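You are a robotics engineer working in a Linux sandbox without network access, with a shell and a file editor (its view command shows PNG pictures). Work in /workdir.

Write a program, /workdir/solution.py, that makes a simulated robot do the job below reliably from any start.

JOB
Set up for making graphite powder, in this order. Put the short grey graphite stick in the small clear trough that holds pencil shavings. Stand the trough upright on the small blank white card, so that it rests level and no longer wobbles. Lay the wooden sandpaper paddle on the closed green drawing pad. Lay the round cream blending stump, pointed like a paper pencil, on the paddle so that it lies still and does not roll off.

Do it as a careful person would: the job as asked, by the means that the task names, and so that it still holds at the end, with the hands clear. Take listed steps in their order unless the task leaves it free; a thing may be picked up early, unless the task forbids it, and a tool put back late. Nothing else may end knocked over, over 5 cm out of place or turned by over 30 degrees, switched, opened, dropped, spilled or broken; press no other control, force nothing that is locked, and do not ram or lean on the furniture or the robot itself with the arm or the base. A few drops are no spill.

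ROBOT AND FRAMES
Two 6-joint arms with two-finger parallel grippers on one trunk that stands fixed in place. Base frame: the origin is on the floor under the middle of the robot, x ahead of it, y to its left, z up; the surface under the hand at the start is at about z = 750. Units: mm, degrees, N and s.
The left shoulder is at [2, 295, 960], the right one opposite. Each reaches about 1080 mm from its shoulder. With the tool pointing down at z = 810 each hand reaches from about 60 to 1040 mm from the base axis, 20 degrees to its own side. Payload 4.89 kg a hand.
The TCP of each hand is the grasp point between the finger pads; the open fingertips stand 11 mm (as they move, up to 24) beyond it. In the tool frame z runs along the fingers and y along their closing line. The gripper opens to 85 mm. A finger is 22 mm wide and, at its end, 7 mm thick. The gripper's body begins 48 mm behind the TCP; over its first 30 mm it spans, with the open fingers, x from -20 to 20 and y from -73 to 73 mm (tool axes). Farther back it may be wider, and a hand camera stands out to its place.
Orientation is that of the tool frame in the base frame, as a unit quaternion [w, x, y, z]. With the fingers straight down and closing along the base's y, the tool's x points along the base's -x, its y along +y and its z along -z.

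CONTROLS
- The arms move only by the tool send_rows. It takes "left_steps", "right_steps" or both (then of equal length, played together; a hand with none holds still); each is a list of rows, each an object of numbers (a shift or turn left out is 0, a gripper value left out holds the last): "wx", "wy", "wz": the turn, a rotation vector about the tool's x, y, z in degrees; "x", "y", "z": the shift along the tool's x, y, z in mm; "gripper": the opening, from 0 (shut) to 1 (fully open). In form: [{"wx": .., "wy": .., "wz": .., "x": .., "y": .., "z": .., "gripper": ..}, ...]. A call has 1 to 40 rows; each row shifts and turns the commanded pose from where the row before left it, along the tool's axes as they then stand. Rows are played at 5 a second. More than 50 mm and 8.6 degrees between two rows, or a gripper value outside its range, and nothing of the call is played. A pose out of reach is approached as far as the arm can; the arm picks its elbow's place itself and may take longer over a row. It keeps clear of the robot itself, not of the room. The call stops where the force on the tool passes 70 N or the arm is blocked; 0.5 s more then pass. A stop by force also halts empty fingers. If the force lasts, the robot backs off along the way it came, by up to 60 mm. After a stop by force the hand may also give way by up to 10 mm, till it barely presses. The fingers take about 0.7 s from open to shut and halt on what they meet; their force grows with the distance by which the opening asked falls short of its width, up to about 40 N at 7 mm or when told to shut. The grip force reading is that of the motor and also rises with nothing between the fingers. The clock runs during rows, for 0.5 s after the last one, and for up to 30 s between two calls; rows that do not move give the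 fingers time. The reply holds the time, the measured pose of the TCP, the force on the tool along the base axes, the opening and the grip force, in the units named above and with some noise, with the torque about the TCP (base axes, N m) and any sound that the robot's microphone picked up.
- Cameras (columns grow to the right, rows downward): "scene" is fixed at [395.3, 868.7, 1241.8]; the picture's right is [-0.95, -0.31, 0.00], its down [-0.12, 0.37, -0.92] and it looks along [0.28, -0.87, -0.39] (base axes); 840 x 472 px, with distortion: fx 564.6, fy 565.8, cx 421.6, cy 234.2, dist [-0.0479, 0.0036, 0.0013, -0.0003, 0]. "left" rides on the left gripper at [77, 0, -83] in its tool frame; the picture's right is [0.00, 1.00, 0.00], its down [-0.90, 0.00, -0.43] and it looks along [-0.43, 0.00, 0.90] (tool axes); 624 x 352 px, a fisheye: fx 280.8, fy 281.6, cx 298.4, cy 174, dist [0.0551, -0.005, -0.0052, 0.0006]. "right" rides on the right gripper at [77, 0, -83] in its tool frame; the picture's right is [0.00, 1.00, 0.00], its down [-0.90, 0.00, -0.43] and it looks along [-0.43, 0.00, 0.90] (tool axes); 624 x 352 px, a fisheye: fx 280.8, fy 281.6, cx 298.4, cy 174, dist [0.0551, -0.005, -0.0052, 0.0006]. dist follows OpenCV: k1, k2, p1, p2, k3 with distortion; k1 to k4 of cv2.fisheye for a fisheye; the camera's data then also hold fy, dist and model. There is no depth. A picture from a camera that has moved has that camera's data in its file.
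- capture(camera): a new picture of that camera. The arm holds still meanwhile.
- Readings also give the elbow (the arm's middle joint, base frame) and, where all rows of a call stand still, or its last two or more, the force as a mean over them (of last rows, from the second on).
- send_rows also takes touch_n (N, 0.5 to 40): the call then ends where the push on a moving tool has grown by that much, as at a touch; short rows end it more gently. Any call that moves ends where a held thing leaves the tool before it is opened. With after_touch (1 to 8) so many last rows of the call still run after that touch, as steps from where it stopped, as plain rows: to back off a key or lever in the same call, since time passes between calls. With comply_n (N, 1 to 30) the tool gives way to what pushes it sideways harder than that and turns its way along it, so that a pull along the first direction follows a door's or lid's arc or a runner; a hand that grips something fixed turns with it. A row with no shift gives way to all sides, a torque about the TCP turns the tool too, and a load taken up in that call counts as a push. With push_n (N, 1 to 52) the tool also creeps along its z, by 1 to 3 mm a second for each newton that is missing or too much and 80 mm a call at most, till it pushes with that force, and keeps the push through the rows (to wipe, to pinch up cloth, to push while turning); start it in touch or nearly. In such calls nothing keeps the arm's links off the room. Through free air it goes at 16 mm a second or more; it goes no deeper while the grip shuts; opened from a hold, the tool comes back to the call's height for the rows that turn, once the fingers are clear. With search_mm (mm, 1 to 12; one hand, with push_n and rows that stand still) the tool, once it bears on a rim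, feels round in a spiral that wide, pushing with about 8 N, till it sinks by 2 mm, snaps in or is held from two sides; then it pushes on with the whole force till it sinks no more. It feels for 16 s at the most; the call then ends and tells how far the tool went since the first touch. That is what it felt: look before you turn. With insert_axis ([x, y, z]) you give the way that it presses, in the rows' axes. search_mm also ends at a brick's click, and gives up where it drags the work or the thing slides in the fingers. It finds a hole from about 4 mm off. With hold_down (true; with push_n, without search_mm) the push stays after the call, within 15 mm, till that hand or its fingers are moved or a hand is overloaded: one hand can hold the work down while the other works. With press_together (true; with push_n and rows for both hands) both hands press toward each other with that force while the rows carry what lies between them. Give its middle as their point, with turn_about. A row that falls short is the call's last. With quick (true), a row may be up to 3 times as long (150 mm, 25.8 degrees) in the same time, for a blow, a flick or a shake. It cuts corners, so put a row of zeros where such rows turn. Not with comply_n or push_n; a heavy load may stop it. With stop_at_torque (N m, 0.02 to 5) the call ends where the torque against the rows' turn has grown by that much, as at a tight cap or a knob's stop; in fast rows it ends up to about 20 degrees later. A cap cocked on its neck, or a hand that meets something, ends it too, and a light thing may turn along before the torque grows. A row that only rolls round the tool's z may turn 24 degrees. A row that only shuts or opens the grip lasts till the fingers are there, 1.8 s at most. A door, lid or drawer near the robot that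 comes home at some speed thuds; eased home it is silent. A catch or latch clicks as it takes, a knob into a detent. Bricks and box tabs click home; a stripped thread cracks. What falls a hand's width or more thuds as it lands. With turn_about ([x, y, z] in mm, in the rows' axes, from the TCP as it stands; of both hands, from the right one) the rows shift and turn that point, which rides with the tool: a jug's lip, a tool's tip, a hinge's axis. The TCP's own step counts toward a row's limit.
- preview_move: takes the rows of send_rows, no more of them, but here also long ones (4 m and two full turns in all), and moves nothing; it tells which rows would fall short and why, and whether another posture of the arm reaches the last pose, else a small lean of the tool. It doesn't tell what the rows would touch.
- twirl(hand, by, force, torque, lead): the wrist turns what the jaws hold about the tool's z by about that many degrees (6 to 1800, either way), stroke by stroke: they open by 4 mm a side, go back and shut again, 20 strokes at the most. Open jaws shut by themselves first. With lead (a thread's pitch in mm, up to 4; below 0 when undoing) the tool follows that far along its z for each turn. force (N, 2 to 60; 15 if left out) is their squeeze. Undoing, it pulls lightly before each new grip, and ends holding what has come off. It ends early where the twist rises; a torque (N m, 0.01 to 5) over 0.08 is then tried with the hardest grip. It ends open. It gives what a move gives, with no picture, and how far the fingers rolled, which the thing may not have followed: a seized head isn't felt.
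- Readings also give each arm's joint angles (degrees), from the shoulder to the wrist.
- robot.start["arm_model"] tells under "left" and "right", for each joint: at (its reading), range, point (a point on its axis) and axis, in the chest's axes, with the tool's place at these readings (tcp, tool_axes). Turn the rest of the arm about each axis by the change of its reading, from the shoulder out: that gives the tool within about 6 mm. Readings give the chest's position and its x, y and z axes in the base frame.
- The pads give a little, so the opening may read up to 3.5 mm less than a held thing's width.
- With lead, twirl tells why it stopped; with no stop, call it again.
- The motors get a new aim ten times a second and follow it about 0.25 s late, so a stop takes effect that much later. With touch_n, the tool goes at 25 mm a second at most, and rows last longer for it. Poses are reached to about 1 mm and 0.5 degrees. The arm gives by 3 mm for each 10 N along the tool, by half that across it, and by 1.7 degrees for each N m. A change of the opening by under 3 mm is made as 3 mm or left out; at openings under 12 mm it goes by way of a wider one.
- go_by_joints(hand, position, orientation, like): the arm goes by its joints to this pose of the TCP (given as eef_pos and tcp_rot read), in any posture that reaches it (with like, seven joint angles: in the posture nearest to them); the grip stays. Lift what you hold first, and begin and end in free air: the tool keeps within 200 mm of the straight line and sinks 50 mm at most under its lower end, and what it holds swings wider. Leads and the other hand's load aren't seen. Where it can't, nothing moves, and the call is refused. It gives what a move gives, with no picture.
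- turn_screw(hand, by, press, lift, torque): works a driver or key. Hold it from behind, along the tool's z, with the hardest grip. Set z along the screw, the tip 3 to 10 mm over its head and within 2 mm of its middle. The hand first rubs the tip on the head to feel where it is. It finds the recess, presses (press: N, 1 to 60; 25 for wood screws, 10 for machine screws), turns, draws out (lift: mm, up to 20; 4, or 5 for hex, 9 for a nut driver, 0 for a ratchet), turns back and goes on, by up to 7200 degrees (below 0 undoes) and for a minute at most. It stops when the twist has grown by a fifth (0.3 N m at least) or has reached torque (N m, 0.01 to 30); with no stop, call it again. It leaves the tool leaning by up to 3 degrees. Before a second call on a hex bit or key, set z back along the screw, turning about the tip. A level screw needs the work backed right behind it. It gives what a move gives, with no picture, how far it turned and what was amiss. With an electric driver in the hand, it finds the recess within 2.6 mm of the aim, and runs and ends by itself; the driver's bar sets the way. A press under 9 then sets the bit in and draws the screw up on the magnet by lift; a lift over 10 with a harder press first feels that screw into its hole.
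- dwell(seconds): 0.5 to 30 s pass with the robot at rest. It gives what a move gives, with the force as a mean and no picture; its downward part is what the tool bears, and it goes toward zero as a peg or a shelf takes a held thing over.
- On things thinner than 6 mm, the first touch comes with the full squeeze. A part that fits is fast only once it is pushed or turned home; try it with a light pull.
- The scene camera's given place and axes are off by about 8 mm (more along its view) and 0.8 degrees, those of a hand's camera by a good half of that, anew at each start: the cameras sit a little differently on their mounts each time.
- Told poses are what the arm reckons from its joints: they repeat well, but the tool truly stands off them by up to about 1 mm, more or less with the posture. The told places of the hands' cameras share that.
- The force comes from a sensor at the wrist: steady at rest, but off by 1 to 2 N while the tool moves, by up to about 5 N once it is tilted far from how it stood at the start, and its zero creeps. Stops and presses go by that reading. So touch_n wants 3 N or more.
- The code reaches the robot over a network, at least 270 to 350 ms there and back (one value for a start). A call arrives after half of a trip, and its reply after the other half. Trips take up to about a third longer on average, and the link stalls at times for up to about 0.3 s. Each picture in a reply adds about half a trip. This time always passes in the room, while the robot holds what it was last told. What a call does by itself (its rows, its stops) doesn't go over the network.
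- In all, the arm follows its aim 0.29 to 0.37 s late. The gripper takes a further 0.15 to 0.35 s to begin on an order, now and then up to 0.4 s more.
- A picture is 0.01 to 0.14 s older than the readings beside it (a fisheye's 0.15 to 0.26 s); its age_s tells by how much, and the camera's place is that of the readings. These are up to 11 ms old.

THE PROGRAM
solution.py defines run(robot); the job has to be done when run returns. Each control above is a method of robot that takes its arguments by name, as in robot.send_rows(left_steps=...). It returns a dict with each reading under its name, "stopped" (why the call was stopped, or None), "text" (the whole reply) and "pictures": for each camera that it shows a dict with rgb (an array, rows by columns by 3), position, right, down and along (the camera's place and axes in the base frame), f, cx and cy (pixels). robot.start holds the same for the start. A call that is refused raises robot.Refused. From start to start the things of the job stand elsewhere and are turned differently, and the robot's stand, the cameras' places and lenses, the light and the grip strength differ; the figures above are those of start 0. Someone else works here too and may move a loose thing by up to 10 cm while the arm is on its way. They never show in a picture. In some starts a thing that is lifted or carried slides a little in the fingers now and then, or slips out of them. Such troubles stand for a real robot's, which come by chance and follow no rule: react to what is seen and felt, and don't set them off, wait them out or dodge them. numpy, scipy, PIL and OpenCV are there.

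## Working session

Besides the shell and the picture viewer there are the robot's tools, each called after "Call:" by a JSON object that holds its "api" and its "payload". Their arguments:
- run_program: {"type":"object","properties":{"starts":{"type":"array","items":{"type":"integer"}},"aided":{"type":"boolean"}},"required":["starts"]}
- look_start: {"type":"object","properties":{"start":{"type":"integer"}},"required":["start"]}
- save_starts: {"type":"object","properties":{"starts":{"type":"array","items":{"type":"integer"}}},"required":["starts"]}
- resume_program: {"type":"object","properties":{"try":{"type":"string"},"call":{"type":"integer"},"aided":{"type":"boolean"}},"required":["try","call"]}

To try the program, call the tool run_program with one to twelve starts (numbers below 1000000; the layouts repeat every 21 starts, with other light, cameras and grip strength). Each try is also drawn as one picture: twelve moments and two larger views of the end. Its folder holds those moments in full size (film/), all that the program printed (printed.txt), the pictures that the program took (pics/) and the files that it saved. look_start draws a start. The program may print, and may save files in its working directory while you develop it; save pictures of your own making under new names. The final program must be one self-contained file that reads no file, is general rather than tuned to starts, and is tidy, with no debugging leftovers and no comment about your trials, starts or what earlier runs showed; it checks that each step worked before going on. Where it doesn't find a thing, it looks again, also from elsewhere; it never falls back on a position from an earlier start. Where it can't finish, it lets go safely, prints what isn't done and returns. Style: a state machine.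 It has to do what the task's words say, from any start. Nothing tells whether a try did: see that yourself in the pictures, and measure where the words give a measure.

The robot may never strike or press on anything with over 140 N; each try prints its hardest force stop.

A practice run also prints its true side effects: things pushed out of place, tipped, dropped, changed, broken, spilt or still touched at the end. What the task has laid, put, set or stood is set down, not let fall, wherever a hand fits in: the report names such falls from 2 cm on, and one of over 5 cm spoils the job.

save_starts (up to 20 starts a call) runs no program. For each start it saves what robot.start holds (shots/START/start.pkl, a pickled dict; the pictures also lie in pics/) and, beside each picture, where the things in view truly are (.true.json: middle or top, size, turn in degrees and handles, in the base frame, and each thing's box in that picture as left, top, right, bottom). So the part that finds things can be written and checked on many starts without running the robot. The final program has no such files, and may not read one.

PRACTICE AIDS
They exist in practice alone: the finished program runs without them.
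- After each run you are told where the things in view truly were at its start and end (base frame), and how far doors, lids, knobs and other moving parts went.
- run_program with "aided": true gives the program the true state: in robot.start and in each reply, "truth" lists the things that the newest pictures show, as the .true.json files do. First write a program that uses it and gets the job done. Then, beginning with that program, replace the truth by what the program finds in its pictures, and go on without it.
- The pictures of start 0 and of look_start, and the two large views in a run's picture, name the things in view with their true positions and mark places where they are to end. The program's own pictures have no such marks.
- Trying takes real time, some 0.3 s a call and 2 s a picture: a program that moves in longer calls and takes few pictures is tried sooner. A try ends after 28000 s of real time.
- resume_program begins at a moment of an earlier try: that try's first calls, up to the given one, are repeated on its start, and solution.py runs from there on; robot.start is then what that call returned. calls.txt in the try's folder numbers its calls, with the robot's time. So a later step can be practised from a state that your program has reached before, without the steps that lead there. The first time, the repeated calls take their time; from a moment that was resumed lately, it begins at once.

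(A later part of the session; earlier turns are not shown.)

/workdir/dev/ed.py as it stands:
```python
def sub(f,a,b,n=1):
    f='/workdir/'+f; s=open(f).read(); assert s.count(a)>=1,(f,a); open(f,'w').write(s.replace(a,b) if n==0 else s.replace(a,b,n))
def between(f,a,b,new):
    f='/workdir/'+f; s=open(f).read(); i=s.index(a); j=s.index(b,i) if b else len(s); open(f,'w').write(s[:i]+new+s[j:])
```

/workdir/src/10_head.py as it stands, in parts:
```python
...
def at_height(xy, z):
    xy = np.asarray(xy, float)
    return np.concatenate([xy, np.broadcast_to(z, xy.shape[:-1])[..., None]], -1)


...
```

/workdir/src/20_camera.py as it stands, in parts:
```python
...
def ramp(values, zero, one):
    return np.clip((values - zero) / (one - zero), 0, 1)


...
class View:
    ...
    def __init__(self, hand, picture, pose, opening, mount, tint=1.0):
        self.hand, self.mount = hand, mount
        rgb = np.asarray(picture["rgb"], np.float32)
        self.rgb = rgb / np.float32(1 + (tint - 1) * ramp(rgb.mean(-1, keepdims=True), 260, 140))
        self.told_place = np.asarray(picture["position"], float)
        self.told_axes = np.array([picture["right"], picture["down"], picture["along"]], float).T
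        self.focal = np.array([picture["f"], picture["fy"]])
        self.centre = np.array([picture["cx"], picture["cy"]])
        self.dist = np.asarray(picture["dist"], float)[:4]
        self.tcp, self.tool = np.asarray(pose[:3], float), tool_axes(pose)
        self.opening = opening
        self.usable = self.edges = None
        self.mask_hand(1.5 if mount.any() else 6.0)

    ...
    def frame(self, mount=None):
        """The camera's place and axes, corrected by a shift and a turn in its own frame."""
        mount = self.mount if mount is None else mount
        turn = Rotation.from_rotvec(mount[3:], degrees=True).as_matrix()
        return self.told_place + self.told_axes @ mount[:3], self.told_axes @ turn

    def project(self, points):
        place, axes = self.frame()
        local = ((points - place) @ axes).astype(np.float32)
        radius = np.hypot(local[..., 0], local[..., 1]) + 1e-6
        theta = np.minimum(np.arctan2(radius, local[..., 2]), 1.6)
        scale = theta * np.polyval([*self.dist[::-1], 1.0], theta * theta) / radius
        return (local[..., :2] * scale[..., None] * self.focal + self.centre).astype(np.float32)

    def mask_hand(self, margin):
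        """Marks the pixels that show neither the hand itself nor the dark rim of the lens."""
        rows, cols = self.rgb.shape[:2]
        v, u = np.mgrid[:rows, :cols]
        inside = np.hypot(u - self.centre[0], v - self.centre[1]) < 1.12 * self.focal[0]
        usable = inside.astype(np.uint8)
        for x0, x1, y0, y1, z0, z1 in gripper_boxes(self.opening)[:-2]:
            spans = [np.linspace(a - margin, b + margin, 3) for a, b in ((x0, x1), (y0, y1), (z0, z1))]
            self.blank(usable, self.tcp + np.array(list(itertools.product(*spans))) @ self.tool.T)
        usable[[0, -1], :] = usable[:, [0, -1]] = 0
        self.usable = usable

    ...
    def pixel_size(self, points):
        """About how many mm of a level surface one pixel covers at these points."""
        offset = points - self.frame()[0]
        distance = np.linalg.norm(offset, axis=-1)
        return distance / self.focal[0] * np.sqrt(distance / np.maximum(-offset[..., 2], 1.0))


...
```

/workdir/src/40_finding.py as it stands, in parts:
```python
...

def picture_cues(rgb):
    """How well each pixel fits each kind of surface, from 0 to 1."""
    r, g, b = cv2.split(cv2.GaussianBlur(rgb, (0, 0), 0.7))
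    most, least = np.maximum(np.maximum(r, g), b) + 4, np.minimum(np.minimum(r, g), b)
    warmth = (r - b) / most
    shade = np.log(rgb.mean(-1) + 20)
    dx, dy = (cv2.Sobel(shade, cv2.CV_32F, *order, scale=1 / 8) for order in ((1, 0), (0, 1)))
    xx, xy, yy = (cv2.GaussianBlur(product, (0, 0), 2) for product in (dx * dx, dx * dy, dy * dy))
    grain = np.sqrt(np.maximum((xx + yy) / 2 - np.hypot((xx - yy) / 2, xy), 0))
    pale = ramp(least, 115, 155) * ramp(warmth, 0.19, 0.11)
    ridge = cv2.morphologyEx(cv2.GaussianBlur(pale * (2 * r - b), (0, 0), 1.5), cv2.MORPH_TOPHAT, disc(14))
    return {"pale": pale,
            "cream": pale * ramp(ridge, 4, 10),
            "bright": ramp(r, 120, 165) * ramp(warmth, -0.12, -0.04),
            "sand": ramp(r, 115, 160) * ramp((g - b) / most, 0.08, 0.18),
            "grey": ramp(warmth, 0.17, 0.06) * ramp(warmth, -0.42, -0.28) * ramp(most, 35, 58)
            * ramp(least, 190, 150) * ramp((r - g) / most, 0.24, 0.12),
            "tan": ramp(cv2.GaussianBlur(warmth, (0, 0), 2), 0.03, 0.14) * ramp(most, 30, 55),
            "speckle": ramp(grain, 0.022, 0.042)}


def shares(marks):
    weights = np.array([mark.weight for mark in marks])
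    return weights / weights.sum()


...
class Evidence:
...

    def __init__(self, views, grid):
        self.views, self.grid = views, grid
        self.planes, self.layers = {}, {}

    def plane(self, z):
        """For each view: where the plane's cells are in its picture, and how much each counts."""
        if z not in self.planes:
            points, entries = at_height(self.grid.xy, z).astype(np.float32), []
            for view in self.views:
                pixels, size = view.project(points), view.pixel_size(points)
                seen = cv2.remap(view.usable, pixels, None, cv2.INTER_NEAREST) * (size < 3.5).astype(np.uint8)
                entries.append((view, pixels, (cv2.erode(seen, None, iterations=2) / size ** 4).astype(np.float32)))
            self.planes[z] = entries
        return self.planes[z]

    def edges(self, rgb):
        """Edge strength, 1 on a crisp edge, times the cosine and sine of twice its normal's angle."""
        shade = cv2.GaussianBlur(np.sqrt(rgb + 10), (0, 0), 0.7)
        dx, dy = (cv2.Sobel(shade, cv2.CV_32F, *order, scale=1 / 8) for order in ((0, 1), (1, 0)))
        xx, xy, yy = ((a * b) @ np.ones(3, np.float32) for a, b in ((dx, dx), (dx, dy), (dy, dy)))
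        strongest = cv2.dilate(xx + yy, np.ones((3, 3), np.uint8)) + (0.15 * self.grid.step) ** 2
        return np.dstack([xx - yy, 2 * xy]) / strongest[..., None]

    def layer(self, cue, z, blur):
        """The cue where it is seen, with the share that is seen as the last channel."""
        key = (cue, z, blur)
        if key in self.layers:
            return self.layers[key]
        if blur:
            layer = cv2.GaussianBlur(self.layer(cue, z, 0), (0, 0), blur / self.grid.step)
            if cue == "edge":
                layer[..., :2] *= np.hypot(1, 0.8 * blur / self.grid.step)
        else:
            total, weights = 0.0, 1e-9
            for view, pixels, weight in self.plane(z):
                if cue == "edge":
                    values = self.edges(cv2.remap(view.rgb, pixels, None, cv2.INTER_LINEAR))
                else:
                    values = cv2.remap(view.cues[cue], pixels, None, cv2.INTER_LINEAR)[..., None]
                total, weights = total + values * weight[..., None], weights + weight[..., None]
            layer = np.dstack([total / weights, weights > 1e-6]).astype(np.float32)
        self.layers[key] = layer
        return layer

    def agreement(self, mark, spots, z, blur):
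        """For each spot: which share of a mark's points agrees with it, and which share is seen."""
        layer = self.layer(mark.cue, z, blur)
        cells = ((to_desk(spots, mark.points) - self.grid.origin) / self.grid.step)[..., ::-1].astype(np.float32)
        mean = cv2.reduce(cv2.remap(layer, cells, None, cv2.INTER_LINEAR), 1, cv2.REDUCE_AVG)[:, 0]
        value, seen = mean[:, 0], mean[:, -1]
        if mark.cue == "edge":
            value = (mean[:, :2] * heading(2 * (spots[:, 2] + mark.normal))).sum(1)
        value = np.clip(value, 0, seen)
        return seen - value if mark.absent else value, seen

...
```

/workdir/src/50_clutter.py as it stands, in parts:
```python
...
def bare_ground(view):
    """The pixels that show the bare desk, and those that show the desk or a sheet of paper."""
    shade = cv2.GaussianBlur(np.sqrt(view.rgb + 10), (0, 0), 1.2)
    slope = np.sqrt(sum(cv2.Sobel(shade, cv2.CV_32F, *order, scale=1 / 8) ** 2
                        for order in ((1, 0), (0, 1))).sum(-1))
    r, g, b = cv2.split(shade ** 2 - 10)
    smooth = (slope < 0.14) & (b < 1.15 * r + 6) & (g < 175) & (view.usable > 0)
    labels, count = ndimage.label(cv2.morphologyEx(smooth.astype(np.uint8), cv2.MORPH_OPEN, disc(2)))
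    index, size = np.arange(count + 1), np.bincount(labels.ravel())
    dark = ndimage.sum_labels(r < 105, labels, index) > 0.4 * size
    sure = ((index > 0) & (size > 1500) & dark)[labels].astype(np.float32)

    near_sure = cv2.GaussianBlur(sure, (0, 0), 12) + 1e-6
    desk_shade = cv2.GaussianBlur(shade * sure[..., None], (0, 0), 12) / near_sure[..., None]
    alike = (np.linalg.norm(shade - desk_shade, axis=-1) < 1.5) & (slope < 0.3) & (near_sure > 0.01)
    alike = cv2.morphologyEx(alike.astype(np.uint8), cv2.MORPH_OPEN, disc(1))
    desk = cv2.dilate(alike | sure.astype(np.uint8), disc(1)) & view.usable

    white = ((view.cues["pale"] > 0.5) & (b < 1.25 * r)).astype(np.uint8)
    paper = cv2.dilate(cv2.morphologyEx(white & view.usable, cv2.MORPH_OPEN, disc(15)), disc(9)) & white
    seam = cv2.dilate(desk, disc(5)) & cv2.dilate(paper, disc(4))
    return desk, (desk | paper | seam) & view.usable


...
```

```bash
cd /workdir && cp -r src /tmp/src_before_mem && cat > /tmp/e.py <<'E'
import sys; sys.path.insert(0,'dev')
from ed import *
between('src/40_finding.py','def picture_cues','    r, g, b =','''def picture_cues(rgb):
    """How well each pixel fits each kind of surface, from 0 to 255."""
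''')
between('src/40_finding.py','    return {"pale": pale,','def shares','''    cues = {"pale": pale,
            "cream": pale * ramp(ridge, 4, 10),
            "bright": ramp(r, 120, 165) * ramp(warmth, -0.12, -0.04),
            "sand": ramp(r, 115, 160) * ramp((g - b) / most, 0.08, 0.18),
            "grey": ramp(warmth, 0.17, 0.06) * ramp(warmth, -0.42, -0.28) * ramp(most, 35, 58)
            * ramp(least, 190, 150) * ramp((r - g) / most, 0.24, 0.12),
            "tan": ramp(cv2.GaussianBlur(warmth, (0, 0), 2), 0.03, 0.14) * ramp(most, 30, 55),
            "speckle": ramp(grain, 0.022, 0.042)}
    return {name: np.round(255 * cue).astype(np.uint8) for name, cue in cues.items()}


''')
between('src/40_finding.py','    def __init__(self, views, grid):','    def edges(self','''    def __init__(self, views, grid):
        self.views, self.grid = views, grid
        self.planes, self.layers, self.blur = {}, {}, None

    def plane(self, z):
        """Each cue on the plane at a height, and where that plane is seen."""
        if z not in self.planes:
            points = at_height(self.grid.xy, z).astype(np.float32)
            totals, weights = Counter(), np.float32(1e-9)
            for view in self.views:
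                pixels, size = view.project(points), view.pixel_size(points)
                seen = cv2.remap(view.usable, pixels, None, cv2.INTER_NEAREST) * (size < 3.5)
                weight = (cv2.erode(seen, None, iterations=2) / size ** 4)[..., None]
                totals["edge"] += self.edges(cv2.remap(view.rgb, pixels, None, cv2.INTER_LINEAR)) * weight
                for name, cue in view.cues.items():
                    totals[name] += cv2.remap(cue, pixels, None, cv2.INTER_LINEAR)[..., None] * (weight / 255)
                weights = weights + weight
            for total in totals.values():
                total /= weights
            self.planes[z] = totals, weights > 1e-6
        return self.planes[z]

''')
between('src/40_finding.py','    def layer(self, cue, z, blur):','    def agreement','''    def layer(self, cue, z, blur):
        """The blurred cue where it is seen, with the share that is seen as the last channel."""
        if blur != self.blur:
            self.layers, self.blur = {}, blur
        if (cue, z) not in self.layers:
            cues, seen = self.plane(z)
            layer = cv2.GaussianBlur(np.dstack([cues[cue], seen]), (0, 0), blur / self.grid.step)
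            if cue == "edge":
                layer[..., :2] *= np.hypot(1, 0.8 * blur / self.grid.step)
            self.layers[cue, z] = layer
        return self.layers[cue, z]

''')
between('src/20_camera.py','    def project(self','    def mask_hand','''    def project(self, points):
        place, axes = map(np.float32, self.frame())
        local = (np.asarray(points, np.float32) - place) @ axes
        radius = np.hypot(local[..., 0], local[..., 1]) + 1e-6
        theta = np.minimum(np.arctan2(radius, local[..., 2]), 1.6)
        scale = theta * np.polyval(np.float32([*self.dist[::-1], 1]), theta * theta) / radius
        return local[..., :2] * scale[..., None] * self.focal + self.centre

''')
sub('src/20_camera.py','self.focal = np.array([picture["f"], picture["fy"]])','self.focal = np.float32([picture["f"], picture["fy"]])')
sub('src/20_camera.py','self.centre = np.array([picture["cx"], picture["cy"]])','self.centre = np.float32([picture["cx"], picture["cy"]])')
sub('src/20_camera.py','offset = points - self.frame()[0]','offset = np.asarray(points, np.float32) - np.float32(self.frame()[0])')
sub('src/50_clutter.py','view.cues["pale"] > 0.5','view.cues["pale"] > 127')
E
python /tmp/e.py; export OMP_NUM_THREADS=1; python dev/t_mem.py runs/015_start21; python -c "import numpy; print(numpy.__version__)"
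```

```text
import 91 91 cpu 0.3
views 173 160 cpu 0.4
cal 188 171 cpu 2.9
scene 238 239 cpu 4.5
pad 333 233 cpu 6.6
cal2 333 233 cpu 7.1
scene2 333 248 cpu 7.9
[]
all 341 233 cpu 14.7
{'white card': array([ 545.5 , -117.97,  160.89]), 'drawing pad': array([596.45, 158.03,  14.9 ]), 'shavings trough': array([ 496.28, -402.56,   66.93]), 'sandpaper paddle': array([ 987.4 , -220.82,   51.06]), 'blending stump': array([920.75, 375.16,  57.04]), 'graphite stick': array([ 628.3 , -515.25,   27.87])}
2.3.5
```

```bash
cd /workdir && for d in runs/013_* runs/015_*; do [ -f $d/out.txt ] && awk -v d=${d#runs/} '/^    plan/{p=$0; sub(/.*cost/,"",p); sub(/\] \[.*/,"]",p); h=$2} /^grasp/{g=1; th=$3; t0=$5; next} g&&/move/{print "   MOVE", substr($0,1,150)} g&&/grip/{x=$0; sub(/.*-> /,"",x); gsub(/ +/," ",x); gsub(/ +/," ",p); print substr(d,5),th,h,p,x; g=0}' $d/out.txt; done | cut -c1-200
```

```text
start12 stick right  0.0 9.0 [ 557.2 -304.1 775.8 -8.8 0. 0. ] 6.8 33.9 err [ 0.6 -0.3 0.4 -0.2 -0.1 0.2] F [0.0, 0.4, 0.8]
start12 trough right  0.0 2.1 [ 651.6 -251.5 784.5 -93.4 0. -0. ] 58.0 17.3 err [ 0.4 0.2 1. -0.2 -0.1 -0.1] F [0.6, 0.3, 0.6]
start12 paddle left  7.7 12.1 [719.7 -73.3 776. -91.3 0. 3. ] 31.6 17.1 err [-1.7 -0.8 0.1 0.1 -0.2 0.2] F [-0.7, 1.2, 2.2]
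start12 stump left  2.4 11.0 [962.8 584.1 777.1 10.6 8. 0. ] 11.2 19.5 err [ 0.6 -0.2 -1.3 -0.1 -0.1 -0.2] F [0.0, 1.1, 2.7]
start13 stick right  0.0 15.5 [ 475.9 -468.2 775.8 122.1 0. 0. ] 6.9 40.0 err [-0.1 -0.4 -0.3 0.1 0.1 0.1] F [-0.1, -0.1, 0.4]
start13 trough right  0.0 3.3 [ 515.7 -139.4 784.5 100.5 0. -0. ] 57.9 20.9 err [ 0.3 0.2 0.6 0.3 0.1 -0.1] F [-0.7, 0.4, 0.5]
start13 paddle right  0.0 16.1 [ 637.1 -281.1 774.8 48.1 0. 0. ] 32.1 21.4 err [ 0.3 -0.1 -0.3 0.3 -0.1 0.6] F [0.0, 0.1, -0.2]
start13 stump left  0.0 5.4 [854.7 402.9 775.8 110.8 0. 0. ] 10.8 25.0 err [ 1.2 1.9 -0.7 0. 0.4 -0.3] F [0.8, 0.2, 0.6]
start14 stick right  0.0 14.7 [ 689.1 -59.3 775.8 -112.1 0. 0. ] 6.7 27.3 err [ 0.6 0.3 0.4 0. -0.2 -0.1] F [1.0, -0.6, 0.9]
start14 trough right  0.0 3.5 [ 551.2 -191.9 784.5 -72.3 0. -0. ] 58.0 17.3 err [-0.5 -0.5 0.8 -0.2 -0.1 0.1] F [0.9, 0.0, 2.4]
start14 paddle right  0.0 12.9 [ 793.6 -221.4 774.8 7.4 0. 0. ] 31.9 16.9 err [-0. -0.1 0.9 -0.1 -0.4 -0.1] F [-0.6, 0.4, 1.7]
start14 stump left  0.0 5.9 [730.9 465.3 775.8 148.5 0. 0. ] 11.1 16.7 err [ 0.5 -0.9 1.3 -0.2 -0. -0.3] F [-0.3, -1.2, 0.9]
start15 stick right  2.4 18.6 [ 539.3 -606.3 777.1 8.8 8. 0. ] 6.9 20.1 err [-0.2 -0.2 -0.9 0.1 -0.2 0.1] F [-0.2, 0.3, -0.1]
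start15 trough right  0.0 2.6 [ 545. -264.5 784.5 76.8 0. -0. ] 57.9 17.6 err [ 0.4 -0.2 1. 0.2 -0.1 0.2] F [-0.1, 0.4, 0.5]
start15 paddle right  0.0 9.3 [ 811. -313.3 774.8 11.3 0. 0. ] 32.1 17.6 err [ 0.9 0.9 -0.1 -0.1 -0.2 0.3] F [-0.7, 0.4, 0.7]
start15 stump left  0.0 7.3 [793.2 527.8 775.8 30.3 0. 0. ] 11.1 17.1 err [ 0.8 -0.6 1.2 -0.1 0.3 0.1] F [-0.1, 0.7, 1.0]
start16 stick right  2.0 16.7 [ 526.1 -435.2 775.8 -47.9 0. 0. ] 6.8 32.6 err [-0.3 -0.3 0. 0.1 -0. 0.1] F [0.3, 0.1, 0.7]
start16 trough right  0.0 4.0 [ 587.2 -341.9 784.5 77.8 0. -0. ] 58.0 17.1 err [ 0.2 -0.4 0.2 0.1 0.2 0.1] F [-0.4, 0.0, 0.7]
start16 paddle right  0.0 11.0 [ 757.8 -295.7 774.8 29.8 0. 0. ] 28.1 0.2 err [-0.1 0.5 0.1 0.1 0.6 -0.1] F [0.2, -0.4, 1.0]
start16 paddle right  0.0 10.5 [ 680.3 -270. 774.8 30.8 0. 0. ] 32.0 17.8 err [-0.5 0.9 0.8 0.2 0.4 0. ] F [0.4, -0.3, 0.4]
start16 stump left  0.0 4.9 [736.4 413.3 775.8 67.4 0. 0. ] 11.2 19.6 err [ 3. 1. 1.5 0.1 0.1 -0.3] F [-0.1, 0.2, 0.7]
start17 stick right  0.0 15.0 [ 723.3 -215.9 775.8 -157.6 0. 0. ] 6.8 30.9 err [ 0.7 -0. 0.7 0.3 -0. -0.1] F [-0.3, -0.4, 0.4]
start17 trough right  0.0 3.0 [ 700.6 -404.3 784.5 71.6 0. -0. ] 58.0 20.1 err [-1.4 -0.2 0.3 -0.3 0.3 0.1] F [-0.1, 0.0, 0.2]
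start17 paddle right  0.7 13.3 [ 948.2 -331.2 774.8 -5.3 0. 0. ] 31.6 20.4 err [-0.8 -0.3 1.3 0. 0.1 -0.1] F [-0.2, -0.2, 2.0]
start17 stump left  0.0 5.4 [774. 390. 775.8 8.1 0. 0. ] 11.2 19.6 err [-0.1 0.3 -1.1 0.2 -0.1 -0.2] F [-0.5, 0.4, 0.6]
start18 stick right  0.0 17.2 [ 531.3 -540.3 775.8 -6. 0. 0. ] 6.8 38.2 err [ 1.1 -0.1 0.5 0.1 0.1 0.2] F [-1.0, 0.1, 1.0]
start18 trough right  0.0 2.0 [ 618.3 -26.5 784.5 -138.4 0. -0. ] 58.1 19.7 err [-0.7 -0.5 0.7 -0.2 0. -0.3] F [-0.7, -0.4, 1.1]
start18 paddle left  4.3 10.8 [ 605.5 -244.6 774.8 91.1 0. 0. ] 32.0 20.2 err [ 0.4 1.3 -1.6 0. 0.2 -0.2] F [0.4, -0.9, 3.4]
start18 stump left  0.0 5.5 [728.2 390.1 775.8 -5.5 0. 0. ] 11.2 20.6 err [-0.7 1.5 -0.4 0.4 -0.3 -0.1] F [0.4, -0.4, 0.0]
start19 stick right  0.0 15.8 [ 468.4 -466.8 775.8 -110. 0. 0. ] 6.8 33.3 err [ 0.5 0.3 -0.1 -0.2 -0.1 0.2] F [0.3, -0.7, 0.7]
start19 trough right  0.0 1.6 [ 570.5 -172.7 784.5 11.2 0. -0. ] 58.0 17.2 err [-0.2 0. 0.7 0.1 0.1 0.2] F [0.2, -0.4, 0.2]
start19 paddle right  0.0 16.6 [ 802.1 -275.3 774.8 -21.1 0. 0. ] 31.2 21.0 err [-0.1 0.7 2.2 0.3 -0.1 0.1] F [-1.4, -0.4, 4.4]
start19 stump left  0.0 7.2 [875.9 577.7 775.8 -23.9 0. 0. ] 11.2 19.6 err [ 0.9 -0.2 1. -0.1 0. 0.5] F [0.4, -0.1, 0.1]
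start20 stick right  0.0 14.7 [ 641.6 -435.1 775.8 100. 0. 0. ] 6.7 29.9 err [ 0.3 -0.3 0.5 0.1 0.1 0.1] F [-0.1, 0.2, 0.8]
start20 trough right  0.0 3.0 [ 715.4 -251.9 784.5 119.4 0. -0. ] 57.9 18.8 err [ 0.3 -0.5 0.3 0.1 0.3 0. ] F [-0.2, 0.5, 0.5]
start20 paddle right  4.8 25.0 [ 952.8 -311.7 777. 2. 16. 0. ] 32.0 19.9 err [-2. -1.9 -0.2 -0.4 -0.4 0. ] F [0.1, -0.7, 0.7]
start20 stump left  0.0 5.1 [900.2 371.8 775.8 46. 0. 0. ] 11.2 17.5 err [-0.1 -0.9 -1. -0.1 -0. -0.1] F [0.6, 0.3, -0.6]
start21 stick right  10.8 26.6 [ 615.7 -521.9 777.8 -152.1 -16. 0. ] 6.8 38.8 err [ 0.1 -0.9 -0. -0.1 -0. 0.1] F [0.5, -0.4, -0.1]
start21 trough right  0.0 4.4 [ 496.3 -402.3 784.5 66.9 0. -0. ] 58.1 20.1 err [-0.3 0.1 0.1 0.4 -0.1 0.3] F [-0.3, -0.4, 0.4]
start21 paddle right  17.0 28.2 [ 962.6 -250.8 776.8 51.3 8. 0. ] 28.8 39.4 err [ 1.1 2.5 -0.7 0.3 -0. 0.2] F [0.2, -0.2, 0.0]
start21 paddle right  17.1 28.2 [ 962.7 -249.9 776.8 51.6 8. 0. ] 29.3 39.6 err [ 0.7 1.8 -1.5 0.4 -0. 0.2] F [-0.2, -0.6, -0.1]
start21 paddle right  14.9 27.1 [ 989.8 -213.6 778.4 51.1 24. -3. ] 31.9 20.3 err [ 0.9 1.9 -1.9 -0.1 0.1 0.2] F [0.2, -0.8, 0.2]
start21 stump left  0.0 5.6 [920.7 375.2 775.8 57. 0. 0. ] 10.8 22.0 err [ 0.1 -2.4 0.8 -0.1 -0.1 -0.2] F [-0.3, 0.3, 0.4]
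start23 stick right  0.0 14.8 [ 484.4 -297.7 775.8 110.9 0. 0. ] 6.7 36.6 err [ 0.2 -0.3 0.2 0. 0.2 -0. ] F [0.6, 0.2, 0.7]
start23 trough right  0.0 5.3 [ 492.7 -392. 784.5 42.3 0. -0. ] 58.5 20.1 err [-0. 0.2 0.9 -0.4 -0.1 -0.2] F [-0.2, -0.1, 0.6]
start23 paddle right  0.0 17.5 [ 714.5 -360.3 774.8 111.4 0. 0. ] 31.1 20.0 err [ 1.8 0.1 2.1 0.2 -0.1 -0.1] F [-0.1, 0.2, 2.5]
start23 stump left  7.2 14.3 [992.2 322. 778.2 44. 24. 0. ] 10.9 22.4 err [ 0.5 0.1 2.9 0.1 -0.1 0. ] F [1.1, -0.4, 1.0]
start24 stick right  12.8 20.6 [ 696.1 -513.8 775.1 -74.3 16. 0. ] 46.8 18.2 err [ 0.5 0.1 0.1 -0.1 -0.2 0. ] F [-0.3, -0.7, -0.4]
start24 stick right  0.0 16.5 [680.9 -19.1 775.8 29.9 0. 0. ] 6.7 20.2 err [ 0.1 -0.3 0.8 0.2 0.1 0.1] F [-0.2, -0.6, 0.0]
start24 trough right  0.0 4.3 [ 530. -414.1 784.5 -24.9 0. -0. ] 58.0 17.7 err [-0.5 -0.6 0.9 -0.3 -0.1 -0.1] F [0.3, -0.3, -0.8]
start24 paddle right  0.0 10.9 [ 801.6 -295.8 774.8 24.4 0. 0. ] 31.9 17.6 err [ 1.4 1. -0.5 0.1 -0.2 0. ] F [0.5, -0.5, -0.8]
start24 stump left  0.0 6.3 [902.2 365.9 775.8 94.1 0. 0. ] 11.1 16.3 err [ 0.8 -0.8 1.8 0.2 -0.2 -0.1] F [0.3, -0.7, 0.3]
start25 stick right  0.0 16.3 [ 350.1 -207.8 775.8 159.1 0. 0. ] 6.8 36.5 err [-0.1 0.4 0.1 -0.3 -0.1 0.1] F [-0.2, -0.6, 0.5]
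start25 trough right  0.0 4.8 [265. -37.5 784.5 -3.7 0. -0. ] 58.1 18.9 err [-0.1 -0.4 0.4 0.2 -0.1 0.2] F [0.0, -0.6, 1.1]
start25 paddle right  14.4 28.2 [ 799.8 -134.7 777.2 78.6 0. -6. ] 32.1 18.8 err [ 0.3 -2. -1.3 0.1 -0.2 0.2] F [0.1, -0.5, 1.1]
start25 paddle left  10.0 19.2 [769.9 -72.5 774.8 73.9 0. 0. ] 31.3 17.7 err [1.9 0.2 1.4 0.1 0.1 0.1] F [-0.6, 0.5, 3.0]
start25 stump left  0.0 7.6 [904.7 256.3 775.8 97. 0. 0. ] 11.1 20.0 err [-0. -1.4 0.6 -0.1 -0.2 0.2] F [-0.2, 0.1, 0.0]
start26 stick right  0.0 14.8 [ 609. -321. 775.8 -134. 0. 0. ] 6.6 24.3 err [ 0.4 0.2 0.1 0.1 -0.2 -0.1] F [-0.2, 0.2, -0.3]
start26 trough right  0.0 2.4 [ 422.2 -184.5 784.5 75.5 0. -0. ] 58.1 17.8 err [ 0.6 0.3 1. -0.1 -0.2 -0. ] F [0.6, 0.9, 0.1]
start26 paddle right  0.0 13.9 [ 682.8 -426.4 774.8 100.5 0. 0. ] 31.6 17.3 err [-0.5 -0.3 2. 0.1 -0. -0.2] F [-0.2, 0.2, 0.6]
start26 stump left  0.0 6.8 [723.7 506.8 775.8 -18.9 0. 0. ] 11.3 15.7 err [ 0.1 -0.3 0.4 -0.1 -0.2 0.2] F [-0.3, 0.1, 0.7]
start27 stick right  0.0 15.2 [ 495.3 -301.3 775.8 -0. 0. 0. ] 6.8 20.3 err [ 0.2 -0.3 0.2 0.1 0.1 0.2] F [0.2, -0.3, 0.7]
start27 trough right  0.0 3.4 [ 416.3 -120. 784.5 -0.1 0. -0. ] 58.0 17.9 err [ 0.3 -0.1 0.4 -0.3 0. 0.1] F [0.1, -0.7, 0.4]
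start27 paddle left  4.3 11.6 [ 685.8 -217.2 774.8 84.2 0. 0. ] 30.8 17.7 err [ 0. -1.1 3.4 -0. -0.2 0.1] F [0.6, 0.0, -0.1]
start27 stump left  0.0 5.4 [695.1 379.3 775.8 -15.2 0. 0. ] 11.2 17.6 err [ 0.4 -0.5 0.5 -0.3 -0.3 -0. ] F [0.3, 0.3, -0.1]
start28 stick right  0.0 15.2 [ 484.7 -456.4 775.8 -65.2 0. 0. ] 6.8 6.4 err [ 0.6 0.1 0.1 0. 0.1 -0.2] F [-0.1, 0.5, -0.3]
start28 trough right  0.0 3.0 [ 599. -323.6 784.5 13.4 0. -0. ] 58.0 20.6 err [-0.4 -1. -0.1 -0.2 0.2 -0.1] F [0.3, 0.3, 0.9]
start28 paddle right  0.0 16.6 [ 733.1 -338.5 774.8 2.7 0. 0. ] 31.6 19.8 err [ 0.9 0.3 1.5 0.4 0.2 -0.3] F [-0.6, -0.3, 2.1]
start28 stump left  0.0 6.5 [841.8 339.1 775.8 -4.5 0. 0. ] 10.9 9.7 err [-0.6 -2.1 0.8 -0.6 0.2 -0.3] F [-0.6, 0.0, 0.1]
start29 stick right  0.0 15.2 [ 669. -123.3 775.8 -87.6 0. 0. ] 6.7 20.9 err [ 0.9 -0.4 0.1 -0. 0.1 -0.1] F [0.0, 0.2, 0.5]
start29 stick right  0.0 14.1 [ 519.5 -142.5 777.8 93.2 0. 0. ] 6.7 20.8 err [-0.2 -0.1 0.7 0.1 -0.2 -0.1] F [0.2, 0.2, 0.2]
start29 trough right  0.0 2.2 [ 487.4 -236.7 784.5 89.3 0. -0. ] 58.0 18.3 err [ 0.4 0.2 0.5 -0. 0.2 0.1] F [0.2, -0.1, 0.5]
start29 paddle right  0.0 12.2 [ 722.2 -275.3 774.8 0.5 0. 0. ] 31.9 18.1 err [ 0.3 0. -0.9 0.3 -0.1 0.2] F [0.3, 0.0, 0.3]
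start29 paddle right  0.0 10.9 [ 718.7 -205.6 774.8 -2.9 0. 0. ] 31.9 17.7 err [-0.2 0.1 0.1 0.3 -0. 0. ] F [0.0, 0.3, 0.3]
start29 stump left  5.0 11.3 [789.2 462.8 775.8 11.5 0. 0. ] 11.2 16.8 err [-0.1 -0.3 1.5 0. 0.5 -0. ] F [-0.4, -0.2, -0.4]
start30 stick right  0.0 14.5 [ 524. -319.5 775.8 -77.6 0. 0. ] 6.9 7.8 err [ 0.7 -0.5 0.2 0.1 -0.1 0.1] F [0.2, 0.5, -0.1]
start30 trough right  2.0 5.9 [ 650.8 -436.1 784.5 -41.2 0. -0. ] 58.4 18.5 err [ 0.3 -0. 0.2 -0.2 -0.1 -0.1] F [0.2, 1.0, 0.1]
start30 paddle right  0.0 9.4 [ 685.2 -229.7 774.8 -7.9 0. 0. ] 31.5 18.0 err [-0.2 -0.4 1.6 -0.1 0.1 -0.1] F [0.0, 0.1, -0.5]
start30 stump left  4.8 11.5 [1001.1 385. 777.9 -6.2 16. 0. ] 10.8 6.1 err [-0.6 -1.7 2.6 -0.1 0.4 0.1] F [0.5, -0.5, 0.2]
start31 stick right  0.0 15.3 [ 558.4 -276.1 775.8 32.1 0. 0. ] 6.7 40.4 err [ 0.6 -0.1 0.4 -0.1 0.1 0.2] F [0.2, -0.1, 0.4]
start31 trough right  0.0 3.0 [ 445.7 -104.2 784.5 140.5 0. -0. ] 58.0 21.7 err [ 0.1 0.3 0.7 -0.1 -0.3 0. ] F [0.6, -0.3, 0.4]
start31 paddle right  3.0 14.7 [ 938.5 -290.8 774.8 1.4 0. 0. ] 28.0 0.1 err [-0.6 -0.9 1. -0.3 0.3 0.5] F [0.4, 0.0, 0.1]
start31 paddle right  0.4 12.9 [ 921.7 -191. 774.8 2. 0. 0. ] 31.6 16.8 err [-1.1 -0.5 1.9 0.1 0.2 0.3] F [0.4, -0.3, 0.2]
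start31 paddle right  0.5 13.0 [ 921.9 -190.1 774.8 4. 0. 0. ] 31.9 21.0 err [ 0.1 -0. -0.6 0. -0.1 0.2] F [0.7, -0.4, 0.1]
start31 paddle right  8.0 18.3 [ 840.3 -204.4 774.8 -2.8 0. 0. ] 31.9 21.0 err [ 0.1 0.2 0.3 -0.1 0. -0.1] F [0.8, -0.3, 0.6]
start31 paddle right  8.0 18.4 [ 840.4 -203.7 774.8 -3.4 0. 0. ] 31.9 21.0 err [-0.2 0.3 0.7 -0.1 -0.1 -0.1] F [0.6, 0.0, 0.0]
start31 paddle right  0.0 10.2 [ 682. -215.6 774.8 11.2 0. 0. ] 31.9 21.0 err [ 0.5 0. -0.3 0.1 -0.2 -0.1] F [0.7, -0.2, -0.1]
start31 stump left  0.0 5.6 [631.6 358. 775.8 171.1 0. 0. ] 11.2 22.0 err [ 1.9 0.2 1.1 0.3 -0. 0.2] F [-0.4, 0.1, 0.4]
start37 stick right  0.0 14.7 [ 525.7 -434.8 775.8 -47.9 0. 0. ] 6.7 31.0 err [ 0.9 -0.6 -0.1 0.1 0.2 0.3] F [-0.3, 0.2, 0.0]
start37 trough right  0.0 4.0 [ 586.9 -342. 784.5 77.8 0. -0. ] 57.9 19.2 err [-0.4 0.2 0.5 -0.3 -0.1 -0.2] F [-0.3, -0.1, 0.6]
start37 paddle right  0.0 10.9 [ 757.7 -295.4 774.8 -150.3 0. 0. ] 32.0 19.4 err [-1.4 -0.3 0.4 -0.2 -0.1 -0.2] F [0.1, -0.3, 0.2]
start37 stump left  0.0 5.0 [736.1 414.8 775.8 67.4 0. 0. ] 11.2 18.4 err [ 0.6 0.9 -0.4 -0. 0.1 0.2] F [0.1, -0.2, 0.9]
```

```bash
cd /workdir && ls runs/015_start30 runs/017_start30 runs/016_start30; sed -n 80,100p runs/015_start30/calls.txt; cat runs/017_start30/printed.txt; cat runs/016_start30/printed.txt; grep -n "stump" -A12 runs/015_start30/out.txt | sed -n 1,90p | cut -c1-220
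```

```text
runs/015_start30:
calls.txt
film
film.png
log.pkl
out.txt
pics
printed.txt
solution.py

runs/016_start30:
calls.txt
film
film.png
printed.txt
solution.py

runs/017_start30:
calls.txt
film
film.png
printed.txt
solution.py
80 184.2 s send_rows
81 186.1 s dwell
82 186.4 s capture
83 196.8 s send_rows
84 198.7 s send_rows
85 206.2 s send_rows
86 206.6 s capture
87 208.5 s send_rows
88 212.3 s send_rows
89 214.0 s send_rows
90 219.9 s send_rows
91 221.7 s send_rows
92 226.7 s send_rows
93 227.0 s capture
94 230.4 s send_rows
95 232.2 s send_rows
96 234.5 s send_rows
97 236.5 s send_rows
98 238.1 s send_rows
99 239.4 s dwell
100 241.1 s send_rows
None ['t: 219.9', 'left_eef_pos: [1000.7, 383.7, 780.4]', 'left_tcp_rot: [0.142, 0.054, 0.988, -0.007]', 'left_wrist_force: [0.5, -0.5, 0.2]', 'left_mean force: [0.27, -0.51, 0.01]', 'left_wrist_torque: [0.08, 0.04, 0.02]', 'left_opening: 10.8', 'left_grasp_force: 5.9', "left joints allow a turn about the tool's z of: [160.0, -180.0]", 'stops so far: 1, the hardest at 70 N']
10.8 5.8 [1000.7, 383.8, 780.4] [0.4, -0.6, 0.1]
10.8 5.6 [1000.7, 383.8, 780.4] [0.2, -0.7, -0.1]
None t: 74.9
left_eef_pos: [360.3, 599.8, 998.9]
left_tcp_rot: [0.002, -0.172, 0.985, -0.001]
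left_wrist_force: [0.1, -0.3, -0.6]
left_mean force: [0.24, -0.28, -0.39]
left_wrist_torque: [0.03, -0.01, -0.0 [360.3, 599.8, 998.9] 85.1 0.1 [0.1, -0.3, -0.6]
7:    see blending stump 16 s0.86 m0.14 v1.00 [1007.   384.4  173.8] err [-3.1  0.3 -0.2]
8-    see graphite stick 16 s0.85 m0.15 v1.00 [ 524.  -319.5  102.4] err [ 0.5 -0.1 -0.6]
9-choose_step None t 33.7 pic 16
10-plan graphite stick t 33.7 pic 16
11-    plan right u 0 open 27 cost 0.0 14.5 [ 524.  -319.5  775.8  -77.6    0.     0. ] [ 649.9 -436.7  779.8  -72.4    0.     0. ] 
12-approach graphite stick t 33.7 pic 16
13-    move left ok [ 360.  600. 1000.   20.    0.   -0.] top 1020.0 err [-0.4  0.  -1.  -0.1  0.2 -0.2]  
14-    grip right 27.0 -> 27.1 0.1 err [ 0.1  0.2 -0.6 -0.1  0.1  0.1] F [0.3, 0.4, -0.5]
15-    move right ok [ 524.  -319.5  845.8  -77.6    0.     0. ] top 1020.0 err [ 0.2 -0.5 -0.6  0.1 -0.1  0.1]  
16-    see graphite stick 1 s0.92 m0.22 v1.00 [ 524.3 -319.4  102.4] err [ 0.5 -0.4 -0.6]
17-grasp graphite stick t 61.4 pic 17
18-    grip right 3.0 -> 6.9 7.8 err [ 0.7 -0.5  0.2  0.1 -0.1  0.1] F [0.2, 0.5, -0.1]
19-lift graphite stick t 74.9 pic 17
--
77:plan blending stump t 186.1 pic 25
78-    plan left u 0 open 31 cost 4.8 11.5 [1001.1  385.   777.9   -6.2   16.     0. ] [579.2 151.5 796.9 -29.6  16.    0. ] 
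79:approach blending stump t 186.1 pic 25
80-    move right ok [ 360. -600. 1000.  -20.    0.    0.] top 1000.0 err [ 1.6 -0.4  1.5  0.3 -0.2 -0. ]  
81-    grip left 31.0 -> 30.8 0.0 err [ 0.1  0.1 -1.1 -0.2  0.2 -0.2] F [0.5, -0.5, -0.3]
82-    move left ok [1001.1  385.   847.9   -6.2   16.     0. ] top 1000.0 err [ 0.5 -1.7  2.  -0.2  0.4  0.1]  
83:    see blending stump 1 s0.85 m0.13 v1.00 [1007.1  384.8  173.8] err [-3.1 -0.1 -0.2]
84:grasp blending stump t 206.2 pic 26
85-    grip left 7.0 -> 10.8 6.1 err [-0.6 -1.7  2.6 -0.1  0.4  0.1] F [0.5, -0.5, 0.2]
86:lift blending stump t 219.9 pic 26
87:aim blending stump t 221.7 pic 26
88-    move left ok [648.4 233.  814.9 -29.6  16.    0. ] top 814.9 err [-0.9 -0.7  1.4 -0.1  0.2  0.3]  
89-    see sandpaper paddle 1 s0.77 m0.13 v0.79 [557.6 163.4 -29.8] err [-1.4 -0.3 -0.8]
90:carry blending stump t 226.7 pic 27
91-    move left ok [580.3 150.4 814.9 -29.8  16.    0. ] top 814.9 err [-1.  -0.4  0.7 -0.2  0.2  0.3]  
92:set_down blending stump t 230.4 pic 27
93-    move left SHORT [580.3 150.4 791.9 -29.8  16.    0. ] top 791.9 err [-0.8 -0.1  7.6 -0.3  0.1  0.2] stopped in row 7 (left hand): the force on the tool changed by as much as was asked; the commanded pose now li [-
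94-    move left SHORT [579.5 150.3 795.9 -30.1  16.1   0.2] top 795.9 err [0.2 0.1 3.3 0.  0.  0. ] stopped in row 5 (left hand): the force on the tool changed by as much as was asked; the commanded pose now li [-0.3, -
95-    grip left 19.0 -> 19.1 0.0 err [ 0.   0.  -0.1  0.   0.   0. ] F [-0.3, -0.5, 0.2]
96:verify blending stump t 242.9 pic 27
97-    grip left 85.0 -> 84.9 0.0 err [-0.6 -0.  -0.6  0.1  0.3  0.2] F [-0.4, -0.1, -0.9]
98-    see sandpaper paddle 1 s0.66 m0.09 v0.44 [558.6 163.7 -29.4] err [-0.7  0.4 -0.4]
99:    see blending stump 1 s0.82 m0.10 v1.00 [ 586.   147.9 -209.7] err [-3.1 -0.5  0.3]
100:choose_step blending stump t 246.8 pic 28
101:review blending stump t 246.8 pic 28
102-    move left ok [ 360.  600. 1000.   20.    0.   -0.] top 1000.0 err [-0.5 -0.3 -0.8 -0.1  0.2 -0.3]  
103-    move right ok [520.2 -91.2 860.   35.6   0.    0. ] top 1000.0 err [-1.6  0.8  1.6  0.2 -0.3  0.3]  
104-    grip right 85.0 -> 84.9 0.0 err [-1.6  0.7  1.7  0.2 -0.3  0.3] F [-0.1, 0.2, -1.1]
105-    see white card 1 s0.79 m0.13 v0.73 [506.6 -94.7 126.2] err [0.5 0.2 0.2]
106-    see shavings trough 1 s0.53 m-0.02 v0.86 [511.6 -96.8 -37.7] err [-0.4  0.1  0.3]
107-    see graphite stick 1 s0.81 m0.04 v1.00 [ 510.   -97.5 -697.5] err [-1.7  1.2  0.5]
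108-    move right ok [ 360. -600. 1000.  -20.    0.    0.] top 1000.0 err [ 1.3 -0.8  1.9  0.4 -0.3 -0.1]  
109-    move left ok [567.5 159.1 860.  -27.2   0.    0. ] top 1000.0 err [ 0.4 -0.3 -1.   0.1 -0.1  0.1]  
110-    grip left 85.0 -> 84.9 0.0 err [ 0.4 -0.2 -0.8  0.1 -0.1  0.1] F [0.0, -0.1, -0.5]
111-    see drawing pad 1 s0.69 m0.09 v0.74 [554.3 168.1 120.8] err [-0.1 -0.3 -0.2]
112-    see sandpaper paddle 1 s0.68 m0.04 v0.67 [559.1 163.1 -29.4] err [ 0.   0.1 -0.4]
113:    see blending stump 1 s0.81 m0.09 v1.00 [ 587.7  146.6 -209.7] err [-5.3 -0.3  0.3]
114:watch blending stump t 277.1 pic 30
115:    see blending stump 1 s0.81 m0.09 v1.00 [ 587.7  146.6 -209.7] err [-5.3 -0.3  0.3]
116:    see blending stump 1 s0.82 m0.10 v1.00 [ 587.7  146.6 -209.7] err [-5.3 -0.3  0.3]
117:finish blending stump t 287.0 pic 32
118-    move left ok [ 360.  600. 1000.   20.    0.   -0.] top 1000.0 err [-0.8 -0.6  0.2  0.1 -0.2 -0.2]  
119-{'survey': 16.5, 'choose_step': 0.0, 'plan': 3.5, 'approach': 2.5, 'grasp': 0.1, 'lift': 0.0, 'aim': 3.4, 'carry': 0.1, 'set_down': 0.1, 'verify': 5.9, 'review': 3.9, 'watch': 1.9, 'finish': 0.0}
```

```bash
cd /workdir && cat > solution.py <<'E'
def show(tag, r):
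    print(tag, r['t'], r['stopped'], r['left_eef_pos'], r['left_opening'], r['left_grasp_force'], r['left_wrist_force'], [l for l in r['text'].split('\n') if 'stops so far' in l or 'sound' in l])
def run(robot):
    show('start', robot.start)
    for o in (24, 18, 14, 7):
        show(o, robot.send_rows(left_steps=[{'gripper': o/85}]))
    show('dwell', robot.dwell(seconds=1))
E
```

```text
(no output)
```

Call:
{"api": "resume_program", "payload": {"try": "015_start30", "call": 89}}

```text
start 30: the program ran to its end; ended at 227 s after 5 calls; force stops 1, the hardest at 70 N; side effects: stump is still touched; picture: runs/018_start30/film.png
truly, at the start (base frame, mm): graphite stick middle [524.0, -320.0, 753.0], turned 13.0 degrees; shavings tray middle [643.0, -430.0, 769.0], turned -132.0 degrees; small mount board middle [507.0, -95.0, 751.0], turned 126.0 degrees; sandpaper lead pointer middle [671.0, -228.0, 754.0], turned -8.0 degrees; drawing pad middle [554.0, 168.0, 755.0], turned 31.0 degrees; blending stump middle [1004.0, 385.0, 755.0], turned 174.0 degrees; sharpener crank middle [675.0, -626.0, 830.0], turned to 90.0 degrees (shut 0.0, open 360.0); drawing pencil middle [848.0, 54.0, 753.0], turned -1.0 degrees; drawing pencil middle [857.0, 170.0, 754.0], turned 71.0 degrees; drawing pencil middle [853.0, 46.0, 753.0], turned -1.0 degrees; drawing pencil middle [855.0, 39.0, 753.0], turned -1.0 degrees; block eraser middle [800.0, -75.0, 756.0], turned 10.0 degrees; shading study middle [880.0, -395.0, 751.0], turned -2.0 degrees; sketch sheet middle [875.0, 208.0, 750.0], its own corners [[726.0, 313.0, 750.0], [727.0, 103.0, 750.0], [1024.0, 103.0, 750.0], [1023.0, 313.0, 750.0]], 100% lying open
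truly, at the end (base frame, mm): graphite stick middle [512.0, -98.0, 760.0], turned -68.0 degrees; shavings tray middle [504.0, -91.0, 771.0], turned -128.0 degrees; small mount board middle [507.0, -95.0, 751.0], turned 126.0 degrees; sandpaper lead pointer middle [559.0, 163.0, 764.0], turned -29.0 degrees; drawing pad middle [554.0, 168.0, 755.0], turned 31.0 degrees; blending stump middle [1004.0, 384.0, 756.0], turned 174.0 degrees; blending brush middle [880.0, 500.0, 754.0], turned 0.0 degrees; sketch sheet middle [875.0, 208.0, 750.0], its own corners [[726.0, 313.0, 750.0], [727.0, 103.0, 750.0], [1024.0, 103.0, 750.0], [1023.0, 313.0, 750.0]], 100% lying open; lamp switch middle [1140.0, 595.0, 775.0], turned to 9.0 degrees (shut -9.0, open 9.0); drawing pencil middle [857.0, 170.0, 754.0], turned 71.0 degrees; paper slip middle [922.0, 95.0, 750.0], its own corners [[950.0, 101.0, 750.0], [893.0, 100.0, 750.0], [893.0, 90.0, 750.0], [950.0, 90.0, 750.0]], 100% lying open; red artificial flower bunch middle [961.0, 76.0, 783.0], turned -90.0 degrees; desk lamp middle [1185.0, 640.0, 961.0], turned -90.0 degrees; yellow artificial flower bunch middle [944.0, 70.0, 782.0], turned -90.0 degrees; pink artificial flower bunch middle [971.0, 65.0, 784.0], turned -90.0 degrees; small wicker basket middle [959.0, 63.0, 796.0], turned -90.0 degrees
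truly, parts that move: sharpener crank turns from 0 (shut) to 360 (open) degrees: 90 at the start, 90 to 90 on the way, 90 at the end; right desk drawer slides from 0 (shut) to 330 (open) mm: 0 at the start, 0 to 0 on the way, 0 at the end; eraser button slides from 0 (shut) to 2 (open) mm: -0 at the start, -0 to -0 on the way, -0 at the end; eraser nib turns from 0 (shut) to 360 (open) degrees: -0 at the start, -0 to -0 on the way, -0 at the end; lamp switch turns from -9 (shut) to 9 (open) degrees: 9 at the start, 9 to 9 on the way, 9 at the end
start 214.0 None [1000.7, 383.7, 780.4] 30.4 0.1 [0.4, -0.4, -0.1] ['stops so far: 1, the hardest at 70 N']
24 215.5 None [1000.7, 383.8, 780.4] 23.7 0.1 [0.2, -0.5, -0.1] ['stops so far: 1, the hardest at 70 N']
18 217.1 None [1000.7, 383.7, 780.4] 17.7 0.0 [0.2, -0.6, 0.1] ['stops so far: 1, the hardest at 70 N']
14 218.8 None [1000.7, 383.7, 780.4] 13.6 0.0 [0.2, -0.8, 0.2] ['stops so far: 1, the hardest at 70 N']
7 224.7 None [1000.7, 383.8, 780.4] 10.8 5.7 [0.3, -0.5, 0.0] ['stops so far: 1, the hardest at 70 N']
dwell 226.6 None [1000.7, 383.8, 780.4] 10.8 5.4 [0.2, -0.3, 0.1] ['stops so far: 1, the hardest at 70 N']
```

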